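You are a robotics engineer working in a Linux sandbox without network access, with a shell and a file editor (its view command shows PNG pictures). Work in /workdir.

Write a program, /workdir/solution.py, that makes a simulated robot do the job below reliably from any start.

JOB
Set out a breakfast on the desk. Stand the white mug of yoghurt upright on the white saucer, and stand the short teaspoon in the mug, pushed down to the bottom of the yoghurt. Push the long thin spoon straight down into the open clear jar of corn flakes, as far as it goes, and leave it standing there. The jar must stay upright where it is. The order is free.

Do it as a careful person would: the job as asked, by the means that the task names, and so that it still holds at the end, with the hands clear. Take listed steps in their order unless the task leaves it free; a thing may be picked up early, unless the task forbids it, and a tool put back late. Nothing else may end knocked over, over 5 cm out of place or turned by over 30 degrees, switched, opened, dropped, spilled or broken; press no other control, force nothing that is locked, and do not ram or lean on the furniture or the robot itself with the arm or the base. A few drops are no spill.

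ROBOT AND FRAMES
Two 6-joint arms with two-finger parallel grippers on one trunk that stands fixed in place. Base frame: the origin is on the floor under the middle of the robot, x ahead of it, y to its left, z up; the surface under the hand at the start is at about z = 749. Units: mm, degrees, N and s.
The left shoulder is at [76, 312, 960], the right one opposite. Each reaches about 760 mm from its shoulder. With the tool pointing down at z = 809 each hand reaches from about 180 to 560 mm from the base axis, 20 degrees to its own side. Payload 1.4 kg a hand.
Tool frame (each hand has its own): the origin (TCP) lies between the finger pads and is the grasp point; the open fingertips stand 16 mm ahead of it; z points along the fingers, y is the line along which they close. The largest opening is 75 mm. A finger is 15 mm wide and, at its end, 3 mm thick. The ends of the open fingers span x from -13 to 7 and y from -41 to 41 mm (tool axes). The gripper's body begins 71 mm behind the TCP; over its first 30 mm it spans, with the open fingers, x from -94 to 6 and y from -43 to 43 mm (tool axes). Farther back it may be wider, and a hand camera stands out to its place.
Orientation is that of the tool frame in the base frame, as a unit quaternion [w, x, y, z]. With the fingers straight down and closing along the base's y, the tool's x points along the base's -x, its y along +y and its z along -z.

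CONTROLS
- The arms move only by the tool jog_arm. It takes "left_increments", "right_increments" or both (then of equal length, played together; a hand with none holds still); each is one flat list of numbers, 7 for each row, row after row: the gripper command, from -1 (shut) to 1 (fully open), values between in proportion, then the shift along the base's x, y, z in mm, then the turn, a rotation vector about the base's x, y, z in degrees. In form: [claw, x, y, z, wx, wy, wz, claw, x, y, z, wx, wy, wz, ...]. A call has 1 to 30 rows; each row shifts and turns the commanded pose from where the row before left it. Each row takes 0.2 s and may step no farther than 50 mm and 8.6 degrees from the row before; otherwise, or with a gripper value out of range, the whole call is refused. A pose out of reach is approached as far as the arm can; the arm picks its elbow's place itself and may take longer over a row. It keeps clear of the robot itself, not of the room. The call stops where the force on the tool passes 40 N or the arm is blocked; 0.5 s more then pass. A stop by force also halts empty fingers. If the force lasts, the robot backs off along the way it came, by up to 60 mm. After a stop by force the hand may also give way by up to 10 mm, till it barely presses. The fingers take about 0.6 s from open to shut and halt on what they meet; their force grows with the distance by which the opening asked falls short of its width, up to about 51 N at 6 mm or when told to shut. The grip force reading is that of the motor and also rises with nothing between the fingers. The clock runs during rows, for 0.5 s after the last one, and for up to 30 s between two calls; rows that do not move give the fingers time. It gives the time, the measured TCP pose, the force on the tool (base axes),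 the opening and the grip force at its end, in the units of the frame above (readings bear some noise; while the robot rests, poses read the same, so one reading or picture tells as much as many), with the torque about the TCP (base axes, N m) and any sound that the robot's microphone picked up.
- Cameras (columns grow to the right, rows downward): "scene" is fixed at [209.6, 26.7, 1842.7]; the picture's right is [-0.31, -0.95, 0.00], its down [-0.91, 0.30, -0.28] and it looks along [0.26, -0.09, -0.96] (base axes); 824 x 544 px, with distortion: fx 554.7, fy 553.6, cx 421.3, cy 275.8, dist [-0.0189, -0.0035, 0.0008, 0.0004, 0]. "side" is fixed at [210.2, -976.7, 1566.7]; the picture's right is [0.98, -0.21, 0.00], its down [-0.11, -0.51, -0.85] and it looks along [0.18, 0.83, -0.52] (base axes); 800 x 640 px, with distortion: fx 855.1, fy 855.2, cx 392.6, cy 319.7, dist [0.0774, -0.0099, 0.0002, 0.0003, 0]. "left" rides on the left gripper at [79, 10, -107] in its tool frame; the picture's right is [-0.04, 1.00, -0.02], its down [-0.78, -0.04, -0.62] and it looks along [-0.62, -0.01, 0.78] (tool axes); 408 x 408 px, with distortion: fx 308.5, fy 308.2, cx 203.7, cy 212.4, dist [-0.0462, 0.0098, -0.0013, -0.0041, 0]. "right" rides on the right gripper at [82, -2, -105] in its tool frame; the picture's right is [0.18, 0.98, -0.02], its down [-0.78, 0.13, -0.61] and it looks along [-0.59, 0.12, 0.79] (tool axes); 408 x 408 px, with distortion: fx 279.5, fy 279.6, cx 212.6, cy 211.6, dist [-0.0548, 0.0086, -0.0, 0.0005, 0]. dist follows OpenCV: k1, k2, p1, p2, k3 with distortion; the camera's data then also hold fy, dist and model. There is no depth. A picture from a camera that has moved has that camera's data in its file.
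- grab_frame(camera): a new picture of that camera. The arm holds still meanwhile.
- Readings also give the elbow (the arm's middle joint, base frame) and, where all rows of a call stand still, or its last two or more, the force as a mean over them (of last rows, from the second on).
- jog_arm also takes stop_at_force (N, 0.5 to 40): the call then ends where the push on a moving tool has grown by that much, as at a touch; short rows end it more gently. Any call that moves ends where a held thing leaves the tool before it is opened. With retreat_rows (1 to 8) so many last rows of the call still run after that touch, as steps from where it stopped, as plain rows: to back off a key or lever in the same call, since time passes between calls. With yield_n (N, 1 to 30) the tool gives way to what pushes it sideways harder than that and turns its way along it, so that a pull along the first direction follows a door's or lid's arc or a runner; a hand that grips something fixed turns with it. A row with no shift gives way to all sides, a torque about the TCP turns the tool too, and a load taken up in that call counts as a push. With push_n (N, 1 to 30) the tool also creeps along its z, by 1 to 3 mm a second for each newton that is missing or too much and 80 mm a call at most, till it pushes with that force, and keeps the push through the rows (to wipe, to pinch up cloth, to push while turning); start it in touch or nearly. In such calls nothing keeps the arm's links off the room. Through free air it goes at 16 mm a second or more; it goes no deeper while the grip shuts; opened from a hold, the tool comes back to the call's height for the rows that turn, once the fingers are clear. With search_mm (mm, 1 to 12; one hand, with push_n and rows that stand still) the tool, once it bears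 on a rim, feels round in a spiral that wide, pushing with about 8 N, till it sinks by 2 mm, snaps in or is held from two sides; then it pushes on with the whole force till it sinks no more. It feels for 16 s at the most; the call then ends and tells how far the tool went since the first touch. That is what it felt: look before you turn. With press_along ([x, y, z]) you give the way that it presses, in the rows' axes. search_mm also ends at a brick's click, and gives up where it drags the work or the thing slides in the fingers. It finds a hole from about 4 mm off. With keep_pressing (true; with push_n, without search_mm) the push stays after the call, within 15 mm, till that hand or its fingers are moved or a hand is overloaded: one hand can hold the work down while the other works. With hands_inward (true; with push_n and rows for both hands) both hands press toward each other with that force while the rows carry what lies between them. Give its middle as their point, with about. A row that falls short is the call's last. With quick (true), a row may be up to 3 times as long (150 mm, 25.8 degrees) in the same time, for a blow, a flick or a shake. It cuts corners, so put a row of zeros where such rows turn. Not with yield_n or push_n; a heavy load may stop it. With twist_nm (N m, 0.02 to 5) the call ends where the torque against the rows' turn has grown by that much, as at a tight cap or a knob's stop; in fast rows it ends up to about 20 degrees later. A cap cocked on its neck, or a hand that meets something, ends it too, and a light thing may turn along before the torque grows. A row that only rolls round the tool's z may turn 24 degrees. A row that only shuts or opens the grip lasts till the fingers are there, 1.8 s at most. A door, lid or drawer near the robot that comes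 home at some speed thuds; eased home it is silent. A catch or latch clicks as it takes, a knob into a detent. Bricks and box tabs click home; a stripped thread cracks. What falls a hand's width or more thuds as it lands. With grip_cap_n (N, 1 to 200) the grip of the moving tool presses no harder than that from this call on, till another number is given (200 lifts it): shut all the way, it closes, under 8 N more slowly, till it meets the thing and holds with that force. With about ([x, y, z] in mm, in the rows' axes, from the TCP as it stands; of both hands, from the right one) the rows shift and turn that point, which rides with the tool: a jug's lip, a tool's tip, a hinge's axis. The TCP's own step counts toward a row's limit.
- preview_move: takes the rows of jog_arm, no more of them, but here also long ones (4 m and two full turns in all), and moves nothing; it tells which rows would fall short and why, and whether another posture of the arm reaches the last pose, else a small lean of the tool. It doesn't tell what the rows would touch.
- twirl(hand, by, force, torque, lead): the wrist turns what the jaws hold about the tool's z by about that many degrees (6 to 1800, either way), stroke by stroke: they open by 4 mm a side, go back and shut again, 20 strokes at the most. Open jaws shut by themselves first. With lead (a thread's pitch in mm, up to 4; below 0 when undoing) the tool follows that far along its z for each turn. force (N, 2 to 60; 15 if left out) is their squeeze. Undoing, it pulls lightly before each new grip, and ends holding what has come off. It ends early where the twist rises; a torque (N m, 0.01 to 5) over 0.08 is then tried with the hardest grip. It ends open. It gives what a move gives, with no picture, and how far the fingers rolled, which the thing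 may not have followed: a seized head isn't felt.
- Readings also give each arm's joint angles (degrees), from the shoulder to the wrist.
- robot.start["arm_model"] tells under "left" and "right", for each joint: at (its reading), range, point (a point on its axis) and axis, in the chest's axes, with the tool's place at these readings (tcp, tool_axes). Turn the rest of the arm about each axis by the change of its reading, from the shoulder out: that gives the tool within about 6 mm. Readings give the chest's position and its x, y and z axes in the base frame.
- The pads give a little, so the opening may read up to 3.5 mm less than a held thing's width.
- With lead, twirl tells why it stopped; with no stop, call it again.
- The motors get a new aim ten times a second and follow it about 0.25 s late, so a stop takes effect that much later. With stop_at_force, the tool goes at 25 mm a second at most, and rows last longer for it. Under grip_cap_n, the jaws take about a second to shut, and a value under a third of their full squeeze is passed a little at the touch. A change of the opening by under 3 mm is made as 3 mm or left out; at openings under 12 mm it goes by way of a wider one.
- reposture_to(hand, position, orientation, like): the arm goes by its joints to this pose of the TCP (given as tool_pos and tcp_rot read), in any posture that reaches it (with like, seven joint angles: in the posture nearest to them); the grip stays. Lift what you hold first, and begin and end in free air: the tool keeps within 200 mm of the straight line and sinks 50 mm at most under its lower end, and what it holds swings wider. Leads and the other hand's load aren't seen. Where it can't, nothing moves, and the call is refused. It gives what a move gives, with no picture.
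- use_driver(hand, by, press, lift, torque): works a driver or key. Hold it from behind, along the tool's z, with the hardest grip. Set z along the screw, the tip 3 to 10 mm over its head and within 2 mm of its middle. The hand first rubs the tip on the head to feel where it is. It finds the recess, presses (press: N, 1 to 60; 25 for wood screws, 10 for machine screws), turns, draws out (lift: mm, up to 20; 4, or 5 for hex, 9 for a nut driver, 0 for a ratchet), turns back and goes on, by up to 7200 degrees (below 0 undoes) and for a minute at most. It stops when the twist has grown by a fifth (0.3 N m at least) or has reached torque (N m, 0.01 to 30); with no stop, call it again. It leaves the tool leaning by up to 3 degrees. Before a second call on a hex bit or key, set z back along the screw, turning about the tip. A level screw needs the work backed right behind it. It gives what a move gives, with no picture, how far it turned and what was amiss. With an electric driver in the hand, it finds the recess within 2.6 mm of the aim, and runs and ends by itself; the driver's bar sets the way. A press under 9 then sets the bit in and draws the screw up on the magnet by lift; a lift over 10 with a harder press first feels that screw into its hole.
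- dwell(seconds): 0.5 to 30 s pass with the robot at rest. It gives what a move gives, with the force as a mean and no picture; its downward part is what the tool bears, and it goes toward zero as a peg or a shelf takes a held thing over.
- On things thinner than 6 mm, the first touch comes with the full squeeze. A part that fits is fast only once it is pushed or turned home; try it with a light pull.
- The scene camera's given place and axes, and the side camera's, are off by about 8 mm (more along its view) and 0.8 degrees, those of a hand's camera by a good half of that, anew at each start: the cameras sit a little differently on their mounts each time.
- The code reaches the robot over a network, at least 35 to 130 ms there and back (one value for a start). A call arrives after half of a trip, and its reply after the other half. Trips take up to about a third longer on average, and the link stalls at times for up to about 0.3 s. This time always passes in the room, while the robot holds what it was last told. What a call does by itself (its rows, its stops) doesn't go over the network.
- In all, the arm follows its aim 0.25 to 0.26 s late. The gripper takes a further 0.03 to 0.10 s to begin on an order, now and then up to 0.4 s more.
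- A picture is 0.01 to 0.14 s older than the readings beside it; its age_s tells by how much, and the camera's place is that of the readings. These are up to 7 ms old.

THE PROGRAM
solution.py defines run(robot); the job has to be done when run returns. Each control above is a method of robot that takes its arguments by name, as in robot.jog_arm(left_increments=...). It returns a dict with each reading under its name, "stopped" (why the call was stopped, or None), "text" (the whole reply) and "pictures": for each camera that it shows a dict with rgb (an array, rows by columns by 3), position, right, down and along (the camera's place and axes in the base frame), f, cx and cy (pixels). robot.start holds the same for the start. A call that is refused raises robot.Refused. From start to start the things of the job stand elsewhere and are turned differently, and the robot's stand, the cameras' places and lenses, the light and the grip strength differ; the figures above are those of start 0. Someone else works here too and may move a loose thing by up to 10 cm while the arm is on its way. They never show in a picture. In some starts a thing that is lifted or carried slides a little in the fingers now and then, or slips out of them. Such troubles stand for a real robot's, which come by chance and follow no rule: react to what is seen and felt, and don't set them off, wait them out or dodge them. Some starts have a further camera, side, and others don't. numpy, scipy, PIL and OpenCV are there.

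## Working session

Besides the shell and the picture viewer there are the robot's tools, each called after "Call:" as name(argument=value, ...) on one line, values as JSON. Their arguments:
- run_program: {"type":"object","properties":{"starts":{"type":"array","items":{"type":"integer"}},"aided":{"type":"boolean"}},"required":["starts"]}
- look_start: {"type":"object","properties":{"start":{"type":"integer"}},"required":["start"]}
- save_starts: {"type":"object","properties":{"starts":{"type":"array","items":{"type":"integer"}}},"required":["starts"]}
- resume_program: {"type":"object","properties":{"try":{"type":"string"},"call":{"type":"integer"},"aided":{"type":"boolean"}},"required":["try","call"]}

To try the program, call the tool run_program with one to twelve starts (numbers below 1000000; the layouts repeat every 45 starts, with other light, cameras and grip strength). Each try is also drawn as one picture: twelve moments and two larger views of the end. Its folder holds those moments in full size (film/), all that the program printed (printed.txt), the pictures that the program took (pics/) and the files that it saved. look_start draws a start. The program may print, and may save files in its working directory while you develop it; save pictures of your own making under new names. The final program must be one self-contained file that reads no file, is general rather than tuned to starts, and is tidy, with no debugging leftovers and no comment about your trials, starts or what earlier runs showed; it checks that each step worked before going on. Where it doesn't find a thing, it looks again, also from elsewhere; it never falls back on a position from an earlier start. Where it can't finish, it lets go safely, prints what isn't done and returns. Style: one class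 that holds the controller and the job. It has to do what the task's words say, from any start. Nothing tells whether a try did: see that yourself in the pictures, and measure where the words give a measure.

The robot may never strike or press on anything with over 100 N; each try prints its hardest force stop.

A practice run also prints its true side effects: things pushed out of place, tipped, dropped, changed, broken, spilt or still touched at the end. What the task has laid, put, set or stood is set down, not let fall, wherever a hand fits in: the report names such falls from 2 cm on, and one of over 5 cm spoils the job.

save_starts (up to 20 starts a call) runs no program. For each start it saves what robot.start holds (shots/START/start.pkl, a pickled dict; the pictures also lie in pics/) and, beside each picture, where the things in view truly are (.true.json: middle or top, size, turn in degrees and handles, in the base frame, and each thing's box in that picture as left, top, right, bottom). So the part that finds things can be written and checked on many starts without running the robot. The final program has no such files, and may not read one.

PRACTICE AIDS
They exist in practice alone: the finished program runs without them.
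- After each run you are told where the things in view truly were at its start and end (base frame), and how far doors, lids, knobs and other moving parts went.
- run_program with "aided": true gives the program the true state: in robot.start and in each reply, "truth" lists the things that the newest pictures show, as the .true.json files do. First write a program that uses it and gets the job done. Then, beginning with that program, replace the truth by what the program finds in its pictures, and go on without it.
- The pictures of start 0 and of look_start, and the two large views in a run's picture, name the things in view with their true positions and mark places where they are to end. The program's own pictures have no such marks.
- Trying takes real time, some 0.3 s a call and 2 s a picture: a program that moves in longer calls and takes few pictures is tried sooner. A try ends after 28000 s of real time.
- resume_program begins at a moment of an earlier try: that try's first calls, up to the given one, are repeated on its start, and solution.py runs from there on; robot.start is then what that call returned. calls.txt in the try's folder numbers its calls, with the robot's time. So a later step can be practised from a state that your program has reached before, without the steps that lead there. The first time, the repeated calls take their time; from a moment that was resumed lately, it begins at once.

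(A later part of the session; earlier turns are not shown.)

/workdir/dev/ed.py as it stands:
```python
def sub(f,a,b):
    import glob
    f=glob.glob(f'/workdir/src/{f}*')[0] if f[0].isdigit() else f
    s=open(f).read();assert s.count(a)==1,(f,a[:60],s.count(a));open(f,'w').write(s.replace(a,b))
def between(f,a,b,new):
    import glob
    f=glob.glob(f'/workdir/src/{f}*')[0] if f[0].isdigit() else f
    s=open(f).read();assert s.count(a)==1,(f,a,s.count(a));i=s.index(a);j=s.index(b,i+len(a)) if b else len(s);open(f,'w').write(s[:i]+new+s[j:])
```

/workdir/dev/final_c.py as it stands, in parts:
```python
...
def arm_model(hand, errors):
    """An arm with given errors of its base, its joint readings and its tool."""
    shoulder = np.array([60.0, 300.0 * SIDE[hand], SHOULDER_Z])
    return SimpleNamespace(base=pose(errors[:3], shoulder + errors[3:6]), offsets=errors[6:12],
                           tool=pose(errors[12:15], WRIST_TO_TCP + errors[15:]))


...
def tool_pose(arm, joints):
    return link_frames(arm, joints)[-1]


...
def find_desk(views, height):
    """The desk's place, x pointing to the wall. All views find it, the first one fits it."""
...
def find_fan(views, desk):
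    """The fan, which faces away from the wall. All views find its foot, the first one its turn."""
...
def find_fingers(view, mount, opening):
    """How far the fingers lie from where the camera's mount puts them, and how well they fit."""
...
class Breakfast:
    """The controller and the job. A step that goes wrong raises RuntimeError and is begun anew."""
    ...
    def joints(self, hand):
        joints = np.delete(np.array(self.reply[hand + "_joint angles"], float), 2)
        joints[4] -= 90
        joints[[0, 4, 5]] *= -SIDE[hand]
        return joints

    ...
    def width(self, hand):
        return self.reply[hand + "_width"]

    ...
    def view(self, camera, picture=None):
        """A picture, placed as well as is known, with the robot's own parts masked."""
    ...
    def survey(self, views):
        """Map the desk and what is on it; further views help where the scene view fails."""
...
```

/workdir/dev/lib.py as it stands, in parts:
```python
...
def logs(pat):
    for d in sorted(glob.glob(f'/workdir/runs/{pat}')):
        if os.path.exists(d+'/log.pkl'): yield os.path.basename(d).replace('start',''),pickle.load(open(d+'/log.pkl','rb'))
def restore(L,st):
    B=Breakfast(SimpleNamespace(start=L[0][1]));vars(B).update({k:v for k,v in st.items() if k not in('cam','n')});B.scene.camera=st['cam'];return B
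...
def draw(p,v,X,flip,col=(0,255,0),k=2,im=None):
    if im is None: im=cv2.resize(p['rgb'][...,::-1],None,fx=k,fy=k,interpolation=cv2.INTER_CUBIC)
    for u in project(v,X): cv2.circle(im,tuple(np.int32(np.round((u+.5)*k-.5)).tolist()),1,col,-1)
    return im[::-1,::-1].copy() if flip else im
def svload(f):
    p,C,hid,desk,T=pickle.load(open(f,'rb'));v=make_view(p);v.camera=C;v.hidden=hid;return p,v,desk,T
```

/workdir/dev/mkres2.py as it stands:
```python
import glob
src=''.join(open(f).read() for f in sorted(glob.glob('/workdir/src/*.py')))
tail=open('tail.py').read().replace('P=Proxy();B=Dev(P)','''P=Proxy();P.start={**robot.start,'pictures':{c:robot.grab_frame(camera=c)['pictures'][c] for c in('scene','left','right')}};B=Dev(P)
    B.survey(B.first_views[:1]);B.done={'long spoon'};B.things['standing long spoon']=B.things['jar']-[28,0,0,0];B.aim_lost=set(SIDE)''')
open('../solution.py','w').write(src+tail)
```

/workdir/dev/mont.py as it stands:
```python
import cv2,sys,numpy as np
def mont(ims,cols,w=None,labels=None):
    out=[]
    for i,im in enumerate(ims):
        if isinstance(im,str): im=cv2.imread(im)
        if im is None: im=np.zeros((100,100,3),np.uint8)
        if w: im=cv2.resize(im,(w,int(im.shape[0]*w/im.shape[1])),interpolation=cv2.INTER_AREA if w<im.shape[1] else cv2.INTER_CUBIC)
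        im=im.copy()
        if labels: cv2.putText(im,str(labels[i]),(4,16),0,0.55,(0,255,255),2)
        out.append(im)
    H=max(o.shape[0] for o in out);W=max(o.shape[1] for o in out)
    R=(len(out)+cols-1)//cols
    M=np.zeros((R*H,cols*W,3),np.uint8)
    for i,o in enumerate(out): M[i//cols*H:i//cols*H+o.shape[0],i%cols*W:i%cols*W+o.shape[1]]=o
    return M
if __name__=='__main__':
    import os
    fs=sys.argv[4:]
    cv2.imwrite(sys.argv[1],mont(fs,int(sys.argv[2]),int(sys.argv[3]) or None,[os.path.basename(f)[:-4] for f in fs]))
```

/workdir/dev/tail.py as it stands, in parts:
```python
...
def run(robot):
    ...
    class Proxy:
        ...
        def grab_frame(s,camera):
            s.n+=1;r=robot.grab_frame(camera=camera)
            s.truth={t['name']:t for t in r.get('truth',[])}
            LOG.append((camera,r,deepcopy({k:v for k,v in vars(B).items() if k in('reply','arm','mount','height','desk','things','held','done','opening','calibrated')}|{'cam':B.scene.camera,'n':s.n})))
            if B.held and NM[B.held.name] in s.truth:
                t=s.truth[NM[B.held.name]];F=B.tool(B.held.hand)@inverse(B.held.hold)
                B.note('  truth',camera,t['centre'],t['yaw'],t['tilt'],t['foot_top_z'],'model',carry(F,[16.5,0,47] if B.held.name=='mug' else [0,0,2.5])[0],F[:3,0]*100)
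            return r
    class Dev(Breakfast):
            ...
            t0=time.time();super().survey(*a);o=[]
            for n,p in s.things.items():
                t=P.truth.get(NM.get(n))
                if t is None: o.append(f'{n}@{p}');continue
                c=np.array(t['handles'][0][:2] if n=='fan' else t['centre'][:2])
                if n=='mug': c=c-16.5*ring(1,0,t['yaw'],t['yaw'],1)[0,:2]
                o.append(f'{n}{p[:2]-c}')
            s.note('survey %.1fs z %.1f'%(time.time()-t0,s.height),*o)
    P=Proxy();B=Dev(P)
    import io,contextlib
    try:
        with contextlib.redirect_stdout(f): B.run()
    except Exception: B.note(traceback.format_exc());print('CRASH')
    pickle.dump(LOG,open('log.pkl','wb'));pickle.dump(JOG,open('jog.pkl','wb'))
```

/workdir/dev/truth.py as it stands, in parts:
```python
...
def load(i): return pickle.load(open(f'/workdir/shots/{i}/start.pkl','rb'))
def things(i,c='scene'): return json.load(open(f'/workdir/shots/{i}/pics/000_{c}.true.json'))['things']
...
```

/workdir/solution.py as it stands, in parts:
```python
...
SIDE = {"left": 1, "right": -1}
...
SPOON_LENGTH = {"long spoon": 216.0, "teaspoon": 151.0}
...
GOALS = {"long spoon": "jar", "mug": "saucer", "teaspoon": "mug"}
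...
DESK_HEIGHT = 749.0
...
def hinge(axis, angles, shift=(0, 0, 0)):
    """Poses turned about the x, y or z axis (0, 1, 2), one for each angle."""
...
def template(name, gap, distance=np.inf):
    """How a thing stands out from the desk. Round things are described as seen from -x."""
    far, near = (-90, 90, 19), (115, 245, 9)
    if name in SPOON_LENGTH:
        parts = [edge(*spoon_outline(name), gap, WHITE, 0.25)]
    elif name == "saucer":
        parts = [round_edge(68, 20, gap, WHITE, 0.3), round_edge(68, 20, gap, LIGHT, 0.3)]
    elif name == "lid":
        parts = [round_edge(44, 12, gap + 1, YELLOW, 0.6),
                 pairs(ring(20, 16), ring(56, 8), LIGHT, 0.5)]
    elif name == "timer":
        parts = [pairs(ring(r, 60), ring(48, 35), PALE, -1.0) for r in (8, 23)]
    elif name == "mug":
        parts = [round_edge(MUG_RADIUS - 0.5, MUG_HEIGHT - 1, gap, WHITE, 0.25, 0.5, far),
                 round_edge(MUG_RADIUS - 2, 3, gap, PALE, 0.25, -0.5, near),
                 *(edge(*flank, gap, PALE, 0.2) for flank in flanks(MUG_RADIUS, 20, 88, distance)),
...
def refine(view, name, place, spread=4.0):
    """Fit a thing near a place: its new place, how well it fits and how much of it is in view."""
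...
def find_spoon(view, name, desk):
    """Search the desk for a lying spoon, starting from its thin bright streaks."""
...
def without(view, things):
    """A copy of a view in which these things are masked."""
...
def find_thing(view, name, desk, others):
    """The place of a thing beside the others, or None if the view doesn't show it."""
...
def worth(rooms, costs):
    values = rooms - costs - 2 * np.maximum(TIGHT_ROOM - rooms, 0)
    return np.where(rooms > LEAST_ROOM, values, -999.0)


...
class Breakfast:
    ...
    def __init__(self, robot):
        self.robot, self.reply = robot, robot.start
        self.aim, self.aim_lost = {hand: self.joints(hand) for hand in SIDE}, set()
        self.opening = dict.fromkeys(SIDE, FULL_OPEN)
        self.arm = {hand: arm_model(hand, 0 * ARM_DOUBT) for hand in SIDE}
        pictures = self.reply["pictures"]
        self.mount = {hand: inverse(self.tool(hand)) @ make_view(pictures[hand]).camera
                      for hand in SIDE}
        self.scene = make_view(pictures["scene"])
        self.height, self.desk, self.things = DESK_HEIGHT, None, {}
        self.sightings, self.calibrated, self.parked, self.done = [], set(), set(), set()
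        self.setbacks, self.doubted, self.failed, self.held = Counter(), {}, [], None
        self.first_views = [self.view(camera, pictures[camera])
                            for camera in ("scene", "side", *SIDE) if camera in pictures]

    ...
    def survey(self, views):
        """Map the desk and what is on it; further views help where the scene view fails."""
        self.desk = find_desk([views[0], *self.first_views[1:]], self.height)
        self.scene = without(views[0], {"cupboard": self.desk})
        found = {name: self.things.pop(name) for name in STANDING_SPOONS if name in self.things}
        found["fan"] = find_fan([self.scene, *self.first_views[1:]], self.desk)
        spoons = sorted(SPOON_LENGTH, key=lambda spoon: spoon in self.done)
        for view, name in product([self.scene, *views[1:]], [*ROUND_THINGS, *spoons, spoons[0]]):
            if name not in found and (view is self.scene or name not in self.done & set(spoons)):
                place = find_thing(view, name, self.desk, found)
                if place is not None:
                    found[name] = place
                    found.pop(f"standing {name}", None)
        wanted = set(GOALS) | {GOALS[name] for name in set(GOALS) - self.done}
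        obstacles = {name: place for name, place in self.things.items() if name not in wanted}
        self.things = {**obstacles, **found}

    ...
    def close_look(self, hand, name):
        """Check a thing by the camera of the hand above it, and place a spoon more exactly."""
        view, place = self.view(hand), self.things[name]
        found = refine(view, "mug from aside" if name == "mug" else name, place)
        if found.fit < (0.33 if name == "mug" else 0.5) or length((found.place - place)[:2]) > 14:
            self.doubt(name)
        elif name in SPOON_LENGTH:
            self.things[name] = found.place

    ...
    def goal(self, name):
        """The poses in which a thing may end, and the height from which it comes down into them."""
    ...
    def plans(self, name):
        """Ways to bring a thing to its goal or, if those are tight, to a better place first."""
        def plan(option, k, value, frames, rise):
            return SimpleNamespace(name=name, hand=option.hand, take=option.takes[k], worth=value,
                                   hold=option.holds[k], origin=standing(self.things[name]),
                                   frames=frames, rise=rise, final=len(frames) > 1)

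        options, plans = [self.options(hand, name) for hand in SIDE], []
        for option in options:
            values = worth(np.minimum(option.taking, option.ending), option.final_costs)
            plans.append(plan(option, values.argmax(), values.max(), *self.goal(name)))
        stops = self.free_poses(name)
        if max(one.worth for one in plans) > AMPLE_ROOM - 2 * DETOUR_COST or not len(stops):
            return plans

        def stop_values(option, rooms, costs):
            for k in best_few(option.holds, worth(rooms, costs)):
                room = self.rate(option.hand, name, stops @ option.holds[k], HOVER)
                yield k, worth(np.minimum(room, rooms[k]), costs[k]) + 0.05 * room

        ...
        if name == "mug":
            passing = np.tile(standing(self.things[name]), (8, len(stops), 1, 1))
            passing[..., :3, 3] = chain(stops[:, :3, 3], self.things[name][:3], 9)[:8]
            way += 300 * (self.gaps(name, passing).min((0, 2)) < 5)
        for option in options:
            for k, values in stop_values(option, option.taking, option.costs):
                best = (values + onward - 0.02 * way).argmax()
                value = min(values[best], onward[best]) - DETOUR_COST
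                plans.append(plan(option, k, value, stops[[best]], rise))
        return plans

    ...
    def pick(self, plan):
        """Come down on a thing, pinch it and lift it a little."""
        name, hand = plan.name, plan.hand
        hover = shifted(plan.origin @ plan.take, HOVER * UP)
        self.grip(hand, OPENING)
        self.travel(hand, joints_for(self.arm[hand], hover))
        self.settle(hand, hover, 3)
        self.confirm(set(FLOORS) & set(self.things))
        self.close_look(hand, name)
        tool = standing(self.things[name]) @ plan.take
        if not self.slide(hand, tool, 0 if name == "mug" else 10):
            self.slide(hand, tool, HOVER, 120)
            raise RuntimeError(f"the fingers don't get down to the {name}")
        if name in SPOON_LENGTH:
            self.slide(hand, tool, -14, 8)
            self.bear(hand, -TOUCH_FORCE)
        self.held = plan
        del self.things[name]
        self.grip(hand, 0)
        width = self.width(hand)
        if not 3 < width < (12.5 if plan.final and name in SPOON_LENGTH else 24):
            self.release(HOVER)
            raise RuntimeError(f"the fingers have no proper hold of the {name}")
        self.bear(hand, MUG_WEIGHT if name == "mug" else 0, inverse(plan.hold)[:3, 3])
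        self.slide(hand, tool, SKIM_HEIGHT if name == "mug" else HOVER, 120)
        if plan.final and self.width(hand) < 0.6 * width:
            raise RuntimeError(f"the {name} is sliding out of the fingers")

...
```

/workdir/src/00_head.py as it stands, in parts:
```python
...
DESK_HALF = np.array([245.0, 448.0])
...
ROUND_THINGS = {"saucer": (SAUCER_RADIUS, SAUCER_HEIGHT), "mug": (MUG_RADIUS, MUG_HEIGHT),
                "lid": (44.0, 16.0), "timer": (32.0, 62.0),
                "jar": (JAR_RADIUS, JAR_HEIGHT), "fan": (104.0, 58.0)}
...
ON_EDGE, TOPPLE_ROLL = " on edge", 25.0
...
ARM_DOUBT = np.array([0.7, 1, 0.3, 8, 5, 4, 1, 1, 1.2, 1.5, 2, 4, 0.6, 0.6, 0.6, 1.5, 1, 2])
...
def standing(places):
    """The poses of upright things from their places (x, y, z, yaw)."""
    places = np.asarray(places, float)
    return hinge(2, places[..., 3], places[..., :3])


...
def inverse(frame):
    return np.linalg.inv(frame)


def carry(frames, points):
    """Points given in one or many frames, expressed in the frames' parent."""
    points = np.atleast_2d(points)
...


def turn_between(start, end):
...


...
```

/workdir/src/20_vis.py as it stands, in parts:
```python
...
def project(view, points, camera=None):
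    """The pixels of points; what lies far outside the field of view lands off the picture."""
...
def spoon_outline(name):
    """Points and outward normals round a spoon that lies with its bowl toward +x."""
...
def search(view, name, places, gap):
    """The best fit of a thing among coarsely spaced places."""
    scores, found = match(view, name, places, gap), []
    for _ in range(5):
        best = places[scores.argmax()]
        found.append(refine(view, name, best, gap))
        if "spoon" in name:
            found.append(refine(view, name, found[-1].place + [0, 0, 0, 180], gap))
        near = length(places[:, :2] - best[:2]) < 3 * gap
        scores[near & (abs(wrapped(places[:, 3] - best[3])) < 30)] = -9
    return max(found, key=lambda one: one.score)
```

```bash
cd /workdir/dev; export OMP_NUM_THREADS=1 OPENBLAS_NUM_THREADS=1; cat > e65.py <<'EOF'
from ed import *
sub('25','''    if name in SPOON_LENGTH:
        found = find_spoon(without(view, others), name, desk)
        least_seen = 0.4 if found.fit > 0.83 and f"standing {name}" not in others else 0.9
        return found.place if found.unbroken and found.seen > least_seen else None
''','''    if "spoon" in name:
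        found = find_spoon(without(view, others), name, desk)
        sure = found.fit > 0.83 and name in SPOON_LENGTH and f"standing {name}" not in others
        return found.place if found.unbroken and found.seen > (0.4 if sure else 0.9) else None
''')
sub('40','''        self.height, self.desk, self.things = DESK_HEIGHT, None, {}
''','''        self.height, self.desk, self.things, self.on_edge = DESK_HEIGHT, None, {}, set()
''')
sub('40','''        wanted = set(GOALS) |''','''        self.on_edge = set()
        for name in sorted(set(spoons) - set(found) - self.done):
            place = find_thing(self.scene, name + ON_EDGE, self.desk, found)
            if place is not None:
                found[name] = place
                self.on_edge.add(name)
        wanted = set(GOALS) |''')
sub('40','''        found = refine(view, "mug from aside" if name == "mug" else name, place)
''','''        shape = "mug from aside" if name == "mug" else name + ON_EDGE * (name in self.on_edge)
        found = refine(view, shape, place)
''')
sub('40','''        for option in options:
            values = worth(np.minimum(option.taking, option.ending), option.final_costs)
            plans.append(plan(option, values.argmax(), values.max(), *self.goal(name)))
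''','''        roll = TOPPLE_ROLL * (name in self.on_edge)
        for option in options:
            values = worth(np.minimum(option.taking, option.ending), option.final_costs + 3 * roll)
            plans.append(plan(option, values.argmax(), values.max(), *self.goal(name)))
''')
sub('40','plan(option, k, value, stops[[best]], rise)','plan(option, k, value, stops[[best]] @ hinge(0, roll), rise)')
sub('40','if not 3 < width <','if not (1.5 if name in self.on_edge else 3) < width <')
EOF
python3 e65.py; cat > mkres3.py <<'EOF'
import glob
src=''.join(open(f).read() for f in sorted(glob.glob('/workdir/src/*.py')))
tail=open('tail.py').read().replace('P=Proxy();B=Dev(P)','''P=Proxy();P.start={**robot.start,'pictures':{c:robot.grab_frame(camera=c)['pictures'][c] for c in('scene','left','right')}};B=Dev(P)
    B.aim_lost=set(SIDE)''')
open('../solution.py','w').write(src+tail)
EOF
cat v1.py; ls sv | wc -l; ls ../shots | wc -l; python3 mkres3.py
```

```text
from lib import *
def one(i):
    S=TR.load(i);B=Breakfast(SimpleNamespace(start=S));B.survey(B.first_views[:1]);D,W=tworld(i);o=[]
    sh=np.median([B.things[n][:2]-W[n][:2] for n in W if n in B.things],0)
    e=B.desk-D
    if length(e[:2]-sh)>25 or abs(e[3])>3: o.append(f'desk {e}')
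    for n in NM:
        if n in W and n in B.things:
            e=length(B.things[n][:2]-W[n][:2]-sh);a=abs(wrapped(B.things[n][3]-W[n][3])) if n in GOALS or n=='fan' else 0
            if e>15 or a>25: o.append(f'{n} e{e:.0f} a{a:.0f}')
        elif n in W and n!='timer':
            s=np.isfinite(outline_votes(B.scene,n,W[n])).mean()
            if s>0.8 or n in('jar','mug'): o.append(f'{n} MISS {s:.1f}')
    v=B.scene;f=np.vstack(bulk('fan',W.get('fan',B.things['fan'])));vis=np.isfinite(values_at(v,v.channels[...,0],f)).mean()
    return i,vis,'side' in S['pictures'],o
from multiprocessing import Pool
O=Pool(2).map(one,[int(a) for a in sys.argv[1:]] or TR.STARTS)
for i,vis,s,o in O:
    if o: print(i,f'v{vis:.2f}',*o)
print(len(O),sum(o[2] for o in O))
102
257
```

Call:
resume_program(try="054_start508892", call=80, aided=true)

```text
start 508892: the program ran to its end; ended at 704 s after 277 calls; force stops 0; side effects: none; picture: runs/055_start508892/film.png
truly, at the start (base frame, mm): diner mug middle [627.0, -244.0, 792.0], turned -69.0 degrees; saucer middle [463.0, -209.0, 756.0], turned -78.0 degrees; teaspoon middle [350.0, -113.0, 748.0], turned -82.0 degrees; soda spoon middle [418.0, 55.0, 748.0], turned -89.0 degrees; corn flakes jar middle [530.0, -8.0, 820.0], turned 14.0 degrees; dial middle [428.0, -380.0, 793.0], turned to 0.0 degrees (shut 0.0, open 355.0); kitchen timer middle [428.0, -380.0, 763.0], turned -128.0 degrees; desk fan speed dial middle [539.0, 313.0, 793.0], turned to 0.0 degrees (shut 0.0, open 120.0); desk fan middle [578.0, 255.0, 945.0], turned -146.0 degrees; desk fan vanes middle [555.0, 289.0, 1010.0], turned to 0.0 degrees (shut 0.0, open 180.0); desk drawer middle [460.0, -54.0, 637.0], slid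 to 0.0 (shut 0.0, open 300.0); corn flakes jar cap middle [697.0, -9.0, 753.0], turned -158.0 degrees
truly, at the end (base frame, mm): diner mug middle [478.0, -212.0, 801.0], turned -14.0 degrees; saucer middle [463.0, -209.0, 756.0], turned -77.0 degrees; teaspoon middle [438.0, -197.0, 836.0], turned -21.0 degrees; soda spoon middle [509.0, 9.0, 857.0], turned -30.0 degrees; corn flakes jar middle [529.0, -7.0, 820.0], turned 14.0 degrees; desk fan vanes middle [555.0, 289.0, 1010.0], turned to 0.0 degrees (shut 0.0, open 180.0); dial middle [428.0, -380.0, 793.0], turned to 0.0 degrees (shut 0.0, open 355.0); kitchen timer middle [428.0, -380.0, 763.0], turned -128.0 degrees; desk fan middle [578.0, 255.0, 945.0], turned -146.0 degrees; sales ledger middle [522.0, -763.0, 998.0], turned 163.0 degrees
truly, parts that move: dial turns from 0 (shut) to 355 (open) degrees: 0 at the start, 0 to 0 on the way, 0 at the end; desk fan speed dial turns from 0 (shut) to 120 (open) degrees: 0 at the start, 0 to 0 on the way, 0 at the end; desk fan vanes turns from 0 (shut) to 180 (open) degrees: 0 at the start, 0 to 0 on the way, 0 at the end; desk drawer slides from 0 (shut) to 300 (open) mm: 0 at the start, 0 to 0 on the way, 0 at the end; permit file drawer slides from 0 (shut) to 360 (open) mm: 0 at the start, 0 to 0 on the way, 0 at the end; first aid cabinet door turns from 0 (shut) to 105 (open) degrees: 0 at the start, 0 to 0 on the way, 0 at the end
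```

```bash
cd /workdir/dev; cp final_c.py ../solution.py; grep -v "   step" ../runs/055_start508892/log.txt | cut -c1-220 | head -50
```

```text
[0 183s] survey 8.3s z 749.0 fan@[571.9 222.9 749.  105.2] saucer@[ 449.9 -209.   749.     0. ] mug@[ 605.2 -230.5  749.   -72. ] lid@[678.6 -15.1 749.    0. ] timer@[ 409.4 -373.4  749.     0. ] jar@[517.5 -11.5 749.   
[3 196s] lags [ 0.3 -1.1  1.6 -1.3  0.4  0.5] [ 0.1 -0.5  0.4 -0.2  0.1  0.3]
[6 200s] lags [ 0.2 -0.6  0.7 -0.8  0.4  0.3] [-0.4  0.1 -0.5  0.4 -0.5 -0.3]
[7 200s] survey 7.8s z 749.0 fan[ -3.1 -36.4] lid@[678.4 -15.2 749.    0. ] timer@[ 413.1 -376.3  749.     0. ] saucer[-13.1   0.1] mug[-15.7  -2.1] jar[-12.5  -3.5] teaspoon[-10.1  -0.3] long spoon[-8.3 -9.5]
[7 200s] mug off saucer 157.02
[7 200s] plan long spoon right False 0.12 [ 0.5 -0.3 -0.8] [47.9  5.5 17.1]
[27 252s] survey 8.6s z 749.1 fan[ -2.4 -37.8] lid@[692.9 -11.9 749.1   0. ] timer@[ 426.  -382.1  749.1    0. ] saucer[-1.2 -2.2] mug[-0.3 -3.9] jar[-1.1 -2.3] teaspoon[-0.6 -1.7] long spoon[-0.2 -1.7]
[27 252s] mug off saucer 160.47
[27 252s] plan long spoon right False 3.04 [ 0.6 -0.2 -0.7] [45.   3.6 16.6]
[31 269s] confirm mug 57 0.9
[31 269s] confirm saucer 72 0.98
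[31 269s] confirm jar 33 0.96
[32 269s] close look long spoon [ 5.6 -3.9  0.  -0.8] 1.0 0.54
[40 278s] down -0.34
[41 280s] shut 3.6 57.7
[46 285s]   truth right [424.0, 41.0, 796.0] 84.0 90 [783.0, 809.0] model [427.9  34.8 792.7] [10.4 99.5  0.1]
[51 295s]   truth right [366.0, 112.0, 795.0] 89.0 65 [783.0, 807.0] model [366.9 106.3 792.8] [  0.  100.   -0.3]
[57 302s] bottom 2.14
[61 305s]   truth right [367.0, 113.0, 757.0] 89.0 65 [745.0, 770.0] model [367.5 107.2 754.9] [  0.  100.    0.1]
[68 322s] survey 7.1s z 749.1 fan[ -3.2 -37.8] lid@[692.9 -12.1 749.1   0. ] timer[-2.2 -2.1] saucer[-1.2 -2.3] mug[-0.4 -3.9] jar[-1.3 -2.2] long spoon[ 0.5 -1.9] teaspoon[-0.7 -2. ]
[68 322s] mug off saucer 160.29
[68 322s] plan long spoon left True 25.0 [ 0.2 -0.  -1. ] [-84.   0.  18.]
[91 390s] survey 6.8s z 748.0 fan[ -2.4 -36.5] lid@[685.4  -4.1 748.    0. ] timer[-6.2  0.5] saucer[-7.7  1.8] mug[-5.2  1.2] jar[-8.2  3.1] long spoon[-9.6  2.9] teaspoon[-8.7  1.5]
[91 390s] mug off saucer 161.86
[91 390s] plan long spoon left True 28.0 [ 0.2 -0.  -1. ] [-84.   0.  18.]
[95 407s] confirm mug 58 0.89
[95 407s] confirm saucer 56 0.98
[95 407s] confirm jar 47 0.92
[96 407s] close look long spoon [-14.9  -7.7   0.   -0.3] 0.15 0.51
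[96 407s] TROUBLE the long spoon is no longer where it was
Taking a new look: the long spoon is no longer where it was
[98 413s] survey 6.4s z 748.0 fan[ -2.3 -36.6] lid@[685.4  -3.9 748.    0. ] timer[-6.8  0.8] saucer[-7.7  1.8] mug[-5.2  1.5] jar[-8.   3.1] long spoon[-8.9  2.5] teaspoon[-8.7  1.3]
[98 413s] mug off saucer 161.77
[98 413s] plan long spoon right False 19.75 [ 0.6 -0.  -0.8] [14.6  0.  17.1]
[102 429s] confirm mug 58 0.89
[102 429s] confirm saucer 72 0.98
[102 429s] confirm jar 39 0.96
[103 429s] close look long spoon [1.9 6.  0.  0.7] 0.74 0.72
[111 438s] down 0.79
[112 440s] shut 10.8 57.4
[117 445s]   truth right [390.0, 21.0, 785.0] 90.0 0 [783.0, 788.0] model [382.7  29.1 790. ] [ -0.6 100.    0.1]
[118 448s] TROUBLE stopped in row 9 (right hand): the held thing left the tool; the commanded pose is now the measured one
Taking a new look: stopped in row 9 (right hand): the held thing left the tool; the commanded pose is now the measured one
[124 461s] lags [ 0.1 -0.3  0.3 -0.5  0.3  0.1] [-0.1  0.5 -0.8  0.7 -0.2 -0.3]
[125 461s] survey 6.5s z 748.0 fan[ -2.1 -37.9] lid@[685.3  -4.5 748.    0. ] timer[-6.6  1. ] saucer[-7.7  1.8] mug[-5.6  1.4] jar[-8.2  3.2] long spoon[-10.4   3.7] teaspoon[-8.6  1.5]
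[125 461s] mug off saucer 161.48
[125 461s] plan long spoon left True 26.5 [ 0.2 -0.  -1. ] [-84.   0.  18.]
[129 476s] confirm mug 58 0.89
[129 476s] confirm saucer 58 0.98
[129 476s] confirm jar 47 0.93
```

```bash
cd /workdir/dev; export OMP_NUM_THREADS=1 OPENBLAS_NUM_THREADS=1; grep -v "   step" ../runs/055_start508892/log.txt | cut -c1-200 | sed -n 51,70p; cat > g33.py <<'EOF'
from lib import *
(name,L),=logs('055*')
ims=[];lab=[]
for cam,r,st in L[1:]:
    if st['n'] in (32,46,61,96,103,130):
        B=restore(L,st);p=r['pictures'][cam];v=B.view(cam,p)
        X=carry(standing(B.things['long spoon']),spoon_outline('long spoon')[0]) if 'long spoon' in B.things else np.zeros((1,3))
        ims.append(draw(p,v,X,True));lab.append(str(st['n']))
cv2.imwrite('m1.png',mont(ims,3,560,lab))
EOF
python3 g33.py
```

```text
[130 476s] close look long spoon [-2.4 -5.3  0.   1.6] 0.85 0.47
[137 484s] down 4.76
[138 486s] shut 10.8 57.7
[143 490s]   truth left [348.0, 105.0, 784.0] 91.0 1 [780.0, 788.0] model [338.1 101.8 790.6] [ -2.9 100.    0.2]
[147 501s]   truth scene [511.0, 9.0, 1022.0] -29.0 94 [914.0, 1130.0] model [ 498.     8.8 1029.6] [  5.2  -2.8 -99.8]
[147 501s] confirm jar 25 0.93
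[148 501s]   truth left [511.0, 9.0, 1022.0] -29.0 94 [914.0, 1130.0] model [ 498.     8.8 1029.6] [  5.2  -2.8 -99.8]
[162 518s] touch 5.87
[163 520s] bottom 4.56
[167 524s]   truth left [512.0, 8.0, 857.0] -29.0 94 [749.0, 965.0] model [498.    8.1 868.2] [  5.6  -2.9 -99.8]
[180 546s] survey 8.7s z 748.0 fan[ -2.4 -36.3] lid@[685.4  -4.  748.    0. ] timer[-7.1  0.4] jar[-8.2  2.7] standing long spoon@[494.2  10.  748.    0. ] saucer[-7.6  1.8] mug[-5.4  1.4] teaspoon[-8
[180 546s] mug off saucer 161.52
[180 546s] plan mug right True 26.0 [ 0.5  0.4 -0.8] [-25.1  23.4  90.8]
[185 567s] confirm mug 2 0.72
[185 567s] confirm saucer 44 0.97
[185 567s] confirm jar 48 0.92
[186 567s] close look mug [-2.2 -1.4  0.   0. ] 0.46 0.99
[191 573s] down -2.84
[192 574s] shut 8.6 57.8
[196 578s]   truth right [629.0, -244.0, 815.0] -69.0 1 [767.0, 862.0] model [ 623.4 -243.1  816.5] [ 34.3 -93.9   0.3]Traceback (most recent call last):
  File "/workdir/dev/g33.py", line 6, in <module>
    B=restore(L,st);p=r['pictures'][cam];v=B.view(cam,p)
  File "/workdir/dev/lib.py", line 23, in restore
    B=Breakfast(SimpleNamespace(start=L[0][1]));vars(B).update({k:v for k,v in st.items() if k not in('cam','n')});B.scene.camera=st['cam'];return B
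  File "/workdir/src/40_core.py", line 11, in __init__
    self.mount = {hand: inverse(self.tool(hand)) @ make_view(pictures[hand]).camera
                                                             ~~~~~~~~^^^^^^
KeyError: 'left'
```

View /workdir/dev/m1.png

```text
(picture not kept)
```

```bash
cd /workdir/dev; export OMP_NUM_THREADS=1 OPENBLAS_NUM_THREADS=1; cat > g33.py <<'EOF'
from lib import *
import json
def pic(f):
    p=json.load(open(f[:-3]+'json'));p['rgb']=cv2.imread(f)[...,::-1];return p
(name,L),=logs('055*')
fs=sorted(glob.glob('../runs/055*/pics/*.png'));print([f.split('/')[-1] for f in fs[:8]])
L[0][1]['pictures']={c:pic([f for f in fs if c in f.split('/')[-1]][0]) for c in('scene','left','right')}
ims=[];lab=[]
for cam,r,st in L[1:]:
    if cam in SIDE:
        B=restore(L,st);p=r['pictures'][cam];v=B.view(cam,p)
        m=inverse(tool_pose(arm_model(cam,0*ARM_DOUBT),B.joints(cam)))@v.reported
        print(st['n'],cam,'mount diff',(B.mount[cam]-m)[:3,3],turn_between(m,B.mount[cam]),B.width(cam),find_fingers(v,m,B.width(cam)))
    if st['n'] in (32,46,61,96,103,130):
        X=carry(standing(B.things['long spoon']),spoon_outline('long spoon')[0]) if 'long spoon' in B.things else np.zeros((1,3))
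        ims.append(draw(p,v,X,True));lab.append(str(st['n']))
cv2.imwrite('m1.png',mont(ims,3,560,lab))
EOF
python3 g33.py | head -24
```

```text
['102_scene.png', '103_left.png', '104_right.png', '112_scene.png', '116_right.png', '119_right.png', '123_right.png', '126_right.png']
10 right mount diff [ 0.2  0.1 -0.2] [0.  0.2 0.1] 74.9 (array([ 4.7,  1.1, -2.7]), np.float64(0.6597835721811959))
13 right mount diff [0.1 0.4 0.1] [0.  0.1 0.1] 74.9 (array([ 4.1,  0.9, -1.2]), np.float64(0.9553856974189676))
16 right mount diff [ 0.  -0.2  0.1] [-0.1  0.1  0. ] 74.9 (array([ 4.4,  1.2, -1.8]), np.float64(0.9610989707741514))
19 right mount diff [0.1 0.  0. ] [-0.1 -0.   0.1] 74.9 (array([ 4.6,  1. , -1.3]), np.float64(0.8502753934986903))
22 right mount diff [ 0.1 -0.4 -0. ] [-0.1  0.1  0.1] 74.9 (array([ 4.5,  1.5, -1.4]), np.float64(0.8923093976562089))
25 right mount diff [ 0.2 -0.2 -0.3] [-0.1  0.1  0.1] 74.9 (array([ 4.4,  1.5, -1.6]), np.float64(0.7748310449493283))
32 right mount diff [-4.4 -1.2  1.3] [0.1 0.1 0.1] 43.9 (array([ 3.9,  1.5, -0.8]), np.float64(0.9540750203269747))
46 right mount diff [-4.4 -1.5  1.5] [0.1 0.1 0.1] 3.6 (array([2.1, 2.2, 1.2]), np.float64(0.7261106995662494))
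51 right mount diff [-4.3 -1.3  1.2] [ 0.1  0.1 -0. ] 3.6 (array([ 3.3,  1.7, -0.6]), np.float64(0.7501311944176332))
61 right mount diff [-4.2 -1.3  1.1] [0.  0.  0.1] 3.6 (array([ 4. ,  1.4, -1.3]), np.float64(0.7354706741256125))
71 left mount diff [-0.4  0.3  0.9] [-0.1  0.1 -0. ] 74.9 (array([-9.9, -3.9, -1.5]), np.float64(0.9214694540467393))
74 left mount diff [-0.4  0.3  0.5] [-0.   0.   0.1] 74.9 (array([-9.5, -3.5, -1.5]), np.float64(0.8339226180028797))
77 left mount diff [-0.3  0.1  0.2] [-0.1  0.1  0.1] 74.9 (array([-10.2,  -3.6,  -0.7]), np.float64(0.7553424793064221))
81 left mount diff [-0.1  0.1  0.2] [-0.   0.1  0. ] 74.9 (array([-9.1, -3.2, -3.5]), np.float64(0.7550930645739371))
85 left mount diff [-0.2 -0.2  0.1] [-0.1  0.2  0. ] 74.9 (array([-10.2,  -3.3,  -0.8]), np.float64(0.9078823142457666))
88 left mount diff [ 0.2  0.4 -0. ] [-0.1  0.2  0. ] 74.9 (array([-10.8,  -3.9,  -0.6]), np.float64(0.9111979232797832))
96 left mount diff [9.8 3.7 0.8] [-0.1  0.1 -0. ] 43.6 (array([-9.9, -3.9, -0.8]), np.float64(0.8541246816853523))
103 right mount diff [-4.3 -1.5  1.2] [0.1 0.1 0.1] 43.6 (array([3. , 2.2, 0.6]), np.float64(0.9450285014565095))
117 right mount diff [-4.3 -1.4  1.6] [0.1 0.  0.1] 10.8 (array([1.6, 2.3, 2.2]), np.float64(0.9733839557282681))
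130 left mount diff [9.7 3.5 1.4] [0.  0.2 0.1] 43.6 (array([-8.8, -3.1, -4. ]), np.float64(0.6654455309721172))
143 left mount diff [9.7 3.6 0.6] [-0.1  0.1  0. ] 10.8 (array([-11.9,  -4.4,   1.8]), np.float64(0.5746488279991572))
148 left mount diff [9.9 3.2 0.8] [-0.   0.1  0.1] 10.8 (array([-9. , -3.2, -3. ]), np.float64(0.9973257247632833))
167 left mount diff [9.5 3.  0.9] [0.1 0.  0.1] 10.8 (array([-8.4, -2.8, -2.9]), np.float64(0.9975628221064092))
```

```bash
cd /workdir; cmp solution.py dev/final_c.py && echo "solution.py is build C"; ls -la dev/m1.png; diff -r src dev/src_v8 | grep -c '^[<>]'
```

```text
solution.py is build C
-rw-r--r-- 1 agent agent 2157453 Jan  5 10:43 dev/m1.png
41
```

View /workdir/dev/m1.png

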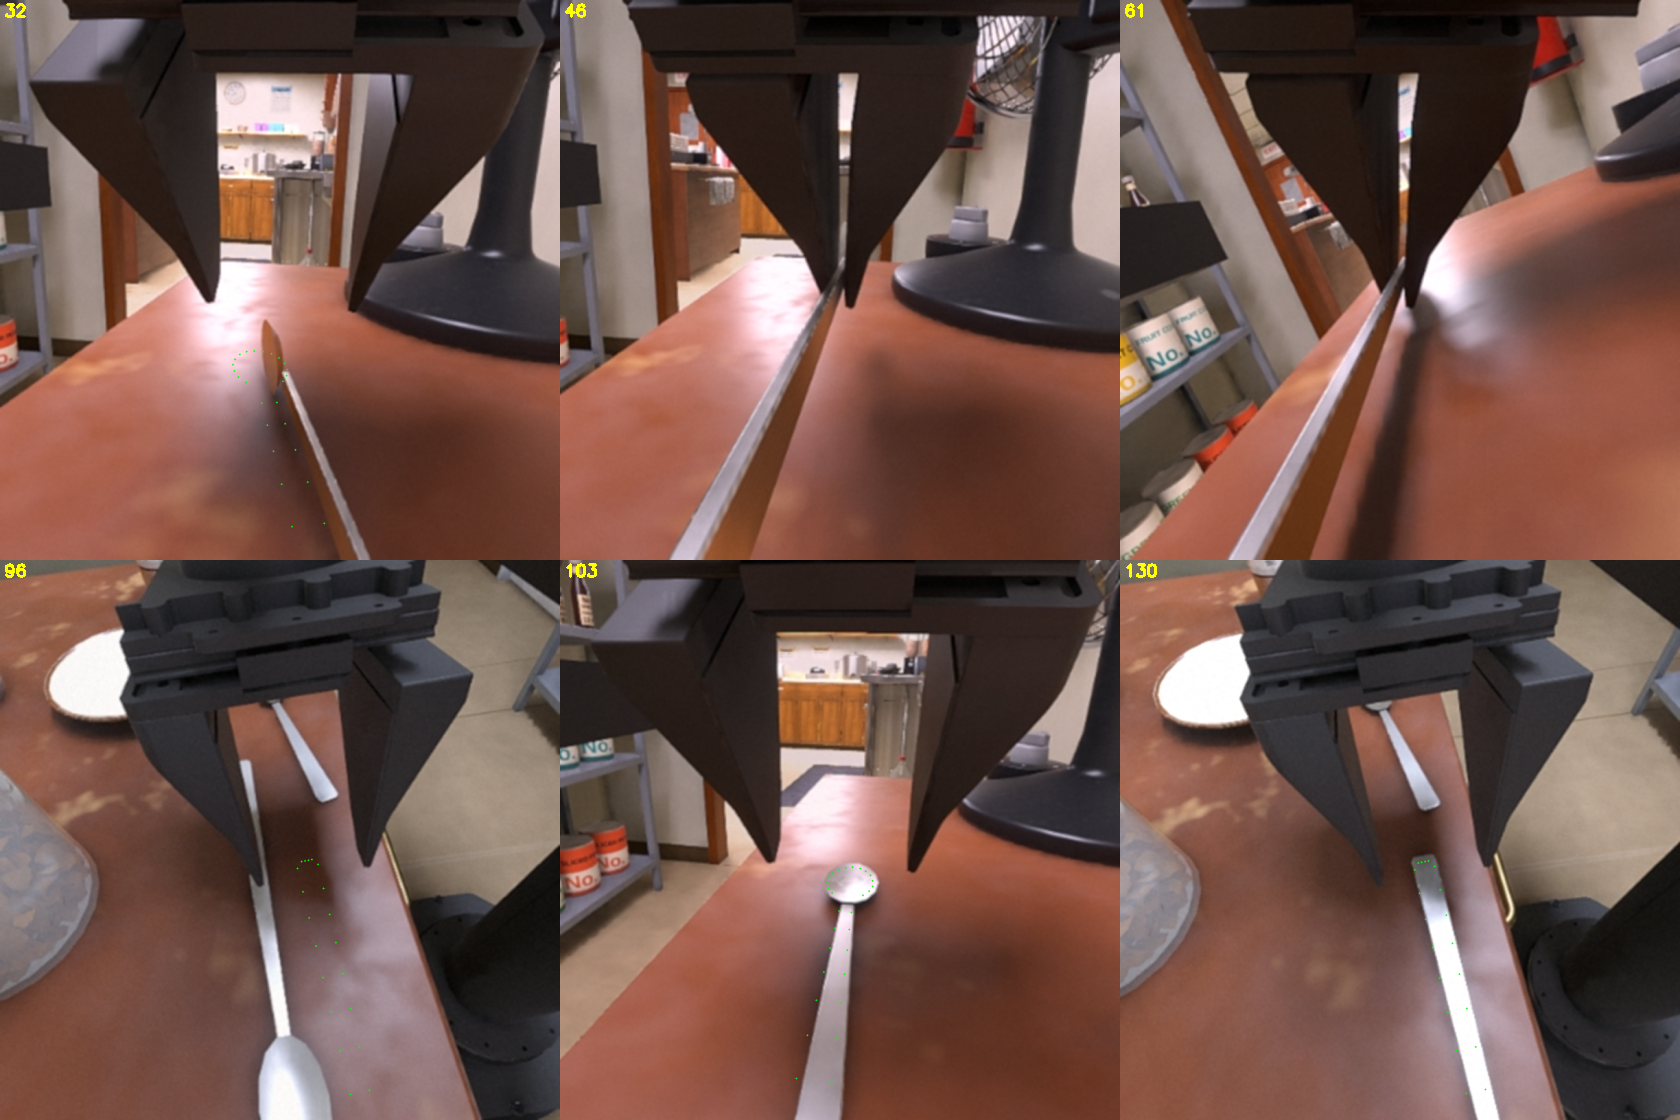

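```bash
cd /workdir/dev; export OMP_NUM_THREADS=1 OPENBLAS_NUM_THREADS=1; cat > g34.py <<'EOF'
from lib import *
def probe(v,desk,found):
    o=[]
    for n in SPOON_LENGTH:
        f=find_spoon(without(v,found),n+ON_EDGE,desk);o.append((n,n in found,f.place,f.fit,f.seen,f.unbroken,f.score))
    return o
def one(i):
    if isinstance(i,str):
        p,v,desk,T=svload(i);found={'fan':find_fan([v],desk)}
        for name in [*ROUND_THINGS,*SPOON_LENGTH]:
            if name not in found:
                q=find_thing(v,name,desk,found)
                if q is not None: found[name]=q
        return i,probe(v,desk,found)
    S=TR.load(i);B=Breakfast(SimpleNamespace(start=S));B.survey(B.first_views[:1])
    return i,probe(B.scene,B.desk,{k:p for k,p in B.things.items() if k not in B.on_edge})
from multiprocessing import Pool
O=Pool(2).map(one,sorted(glob.glob('sv/*'))+list(TR.STARTS),4)
pickle.dump(O,open('g34.pkl','wb'))
for i,o in O:
    for n,flat,p,fit,seen,unb,sc in o:
        if unb and seen>0.9 or fit>0.7 and seen>0.9: print(i,n,'flat found' if flat else 'MISSING',p,'fit %.2f seen %.2f score %.2f'%(fit,seen,sc),unb)
print(len(O),np.percentile([x[3] for i,o in O for x in o if x[4]>0.9],[50,90,99])*100)
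EOF
timeout 3000 python3 g34.py > g34.txt 2>&1; tail -40 g34.txt
```

```text
Still running in the background as job /tmp/bash_jobs.1000/aa9189d41811 (pid 17734).
```

```bash
for i in $(seq 56); do [ -f /tmp/bash_jobs.1000/aa9189d41811/rc ] && break; sleep 10; done; cat /workdir/dev/g34.txt | tail -40; ps aux | grep g34 | head -4
```

```text
sv/000_12_0.pkl long spoon flat found [397.6  12.5 748.  -89.9] fit 0.71 seen 0.94 score 0.60 True
sv/000_12_0.pkl teaspoon flat found [398.7  46.4 748.   86.8] fit 0.82 seen 1.00 score 0.68 True
sv/014_12_103.pkl teaspoon flat found [398.6  46.2 748.   86.6] fit 0.82 seen 1.00 score 0.68 True
sv/014_12_159.pkl teaspoon flat found [398.7  46.2 748.   86.6] fit 0.82 seen 1.00 score 0.68 True
sv/014_12_188.pkl teaspoon flat found [398.7  46.3 748.   86.7] fit 0.82 seen 1.00 score 0.68 True
sv/014_12_266.pkl long spoon MISSING [398.   43.9 748.  -89.8] fit 0.64 seen 0.94 score 0.60 True
sv/014_12_266.pkl teaspoon flat found [398.7  46.2 748.   86.6] fit 0.82 seen 1.00 score 0.68 True
sv/014_12_3.pkl teaspoon flat found [398.7  46.1 748.   86.6] fit 0.82 seen 1.00 score 0.67 True
sv/014_12_355.pkl long spoon MISSING [397.5  12.5 748.  -89.9] fit 0.71 seen 0.94 score 0.61 True
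sv/014_12_355.pkl teaspoon flat found [398.7  46.2 748.   86.6] fit 0.82 seen 1.00 score 0.68 True
sv/014_12_412.pkl long spoon MISSING [397.5  39.1 748.  -90. ] fit 0.69 seen 1.00 score 0.64 True
sv/014_12_412.pkl teaspoon MISSING [397.3  12.8 748.  -90.1] fit 0.75 seen 1.00 score 0.70 True
sv/014_12_501.pkl long spoon MISSING [397.4  39.1 748.  -90. ] fit 0.69 seen 1.00 score 0.64 True
sv/014_12_501.pkl teaspoon MISSING [397.3  12.8 748.  -90.1] fit 0.75 seen 1.00 score 0.70 True
sv/014_12_549.pkl long spoon MISSING [397.5  39.1 748.  -90. ] fit 0.69 seen 1.00 score 0.64 True
sv/014_12_549.pkl teaspoon MISSING [397.3  13.  748.  -90.2] fit 0.75 seen 1.00 score 0.70 True
sv/014_8_126.pkl teaspoon flat found [ 333.7 -314.9  745.    92.3] fit 0.67 seen 1.00 score 0.49 True
sv/014_8_3.pkl teaspoon flat found [ 333.9 -319.3  745.    92.5] fit 0.70 seen 1.00 score 0.48 True
sv/014_8_406.pkl teaspoon flat found [ 333.3 -311.1  745.    91.5] fit 0.65 seen 1.00 score 0.49 True
sv/014_8_530.pkl teaspoon flat found [ 333.4 -311.5  745.    91.6] fit 0.66 seen 1.00 score 0.49 True
sv/014_8_81.pkl teaspoon MISSING [ 333.7 -314.7  745.    92.3] fit 0.68 seen 1.00 score 0.49 True
3 long spoon flat found [351.4 -51.8 749.  -87.2] fit 0.61 seen 0.92 score 0.57 True
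6 teaspoon flat found [258.2 -28.1 749.  -83.3] fit 0.66 seen 1.00 score 0.54 True
12 long spoon flat found [397.3  37.  749.  -89.9] fit 0.69 seen 0.96 score 0.61 True
12 teaspoon flat found [398.6  41.8 749.   86.5] fit 0.80 seen 1.00 score 0.70 True
18 teaspoon flat found [289.8 -90.8 749.   92.3] fit 0.63 seen 1.00 score 0.58 True
30 teaspoon flat found [279.7 -31.4 749.   87.9] fit 0.73 seen 1.00 score 0.61 True
31 teaspoon flat found [269.4  25.2 749.   89.9] fit 0.74 seen 1.00 score 0.77 True
1005 teaspoon flat found [282.5 -17.6 749.   81.6] fit 0.88 seen 1.00 score 0.97 True
1007 teaspoon flat found [276.9 -90.1 749.  -92.1] fit 0.69 seen 1.00 score 0.73 True
1032 teaspoon flat found [718.8 426.9 749.   12.2] fit 0.68 seen 0.92 score 0.58 True
3004 teaspoon flat found [ 801.   365.2  749.  -126.3] fit 0.63 seen 0.98 score 0.50 True
3007 teaspoon flat found [297.3  91.1 749.   91.5] fit 0.73 seen 1.00 score 0.75 False
3056 teaspoon flat found [ 588.9 -327.4  749.   152. ] fit 0.42 seen 0.98 score 0.32 True
3058 teaspoon flat found [305.6 280.6 749.  -95.9] fit 0.72 seen 1.00 score 0.60 True
3087 teaspoon MISSING [ 347.6 -152.4  749.   109.8] fit 0.78 seen 0.98 score 0.52 True
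3109 teaspoon flat found [ 704.9  195.1  749.  -149.7] fit 0.60 seen 0.92 score 0.50 True
351 [42.6 61.4 81.9]
agent    18287  0.0  0.0   4320  2640 ?        S    11:19   0:00 grep g34
```

```bash
cd /workdir/dev; export OMP_NUM_THREADS=1 OPENBLAS_NUM_THREADS=1; cat > g35.py <<'EOF'
from lib import *
O=dict(pickle.load(open('g34.pkl','rb')));ims=[];lab=[]
for i in ('sv/000_12_0.pkl','sv/014_8_3.pkl',3,6,18,30,31,1005,1007,1032,3004,3056,3058,3087,3109):
    if isinstance(i,str): p,v,desk,T=svload(i)
    else:
        S=TR.load(i);B=Breakfast(SimpleNamespace(start=S));p=S['pictures']['scene'];v=B.first_views[0];desk=find_desk(B.first_views,749.)
    n,flat,q,fit,seen,unb,sc=max((x for x in O[i] if x[5] and x[4]>0.9),key=lambda x:x[3])
    h=SPOON_LENGTH[n]/2;E=carry(standing(q),[[-h,0,12],[h,0,12]]);inside=(DESK_HALF-abs(carry(inverse(standing(desk)),E)[:,:2])).min()
    im=draw(p,v,E,False,k=4);u=(project(v,q[None,:3])[0]+.5)*4
    ims.append(cv2.getRectSubPix(im,(480,480),tuple(map(float,u))));lab.append(f'{str(i)[-12:]} in{inside:.0f} f{fit:.2f}')
cv2.imwrite('m1.png',mont(ims,5,330,lab))
EOF
python3 g35.py
```

```text
(no output)
```

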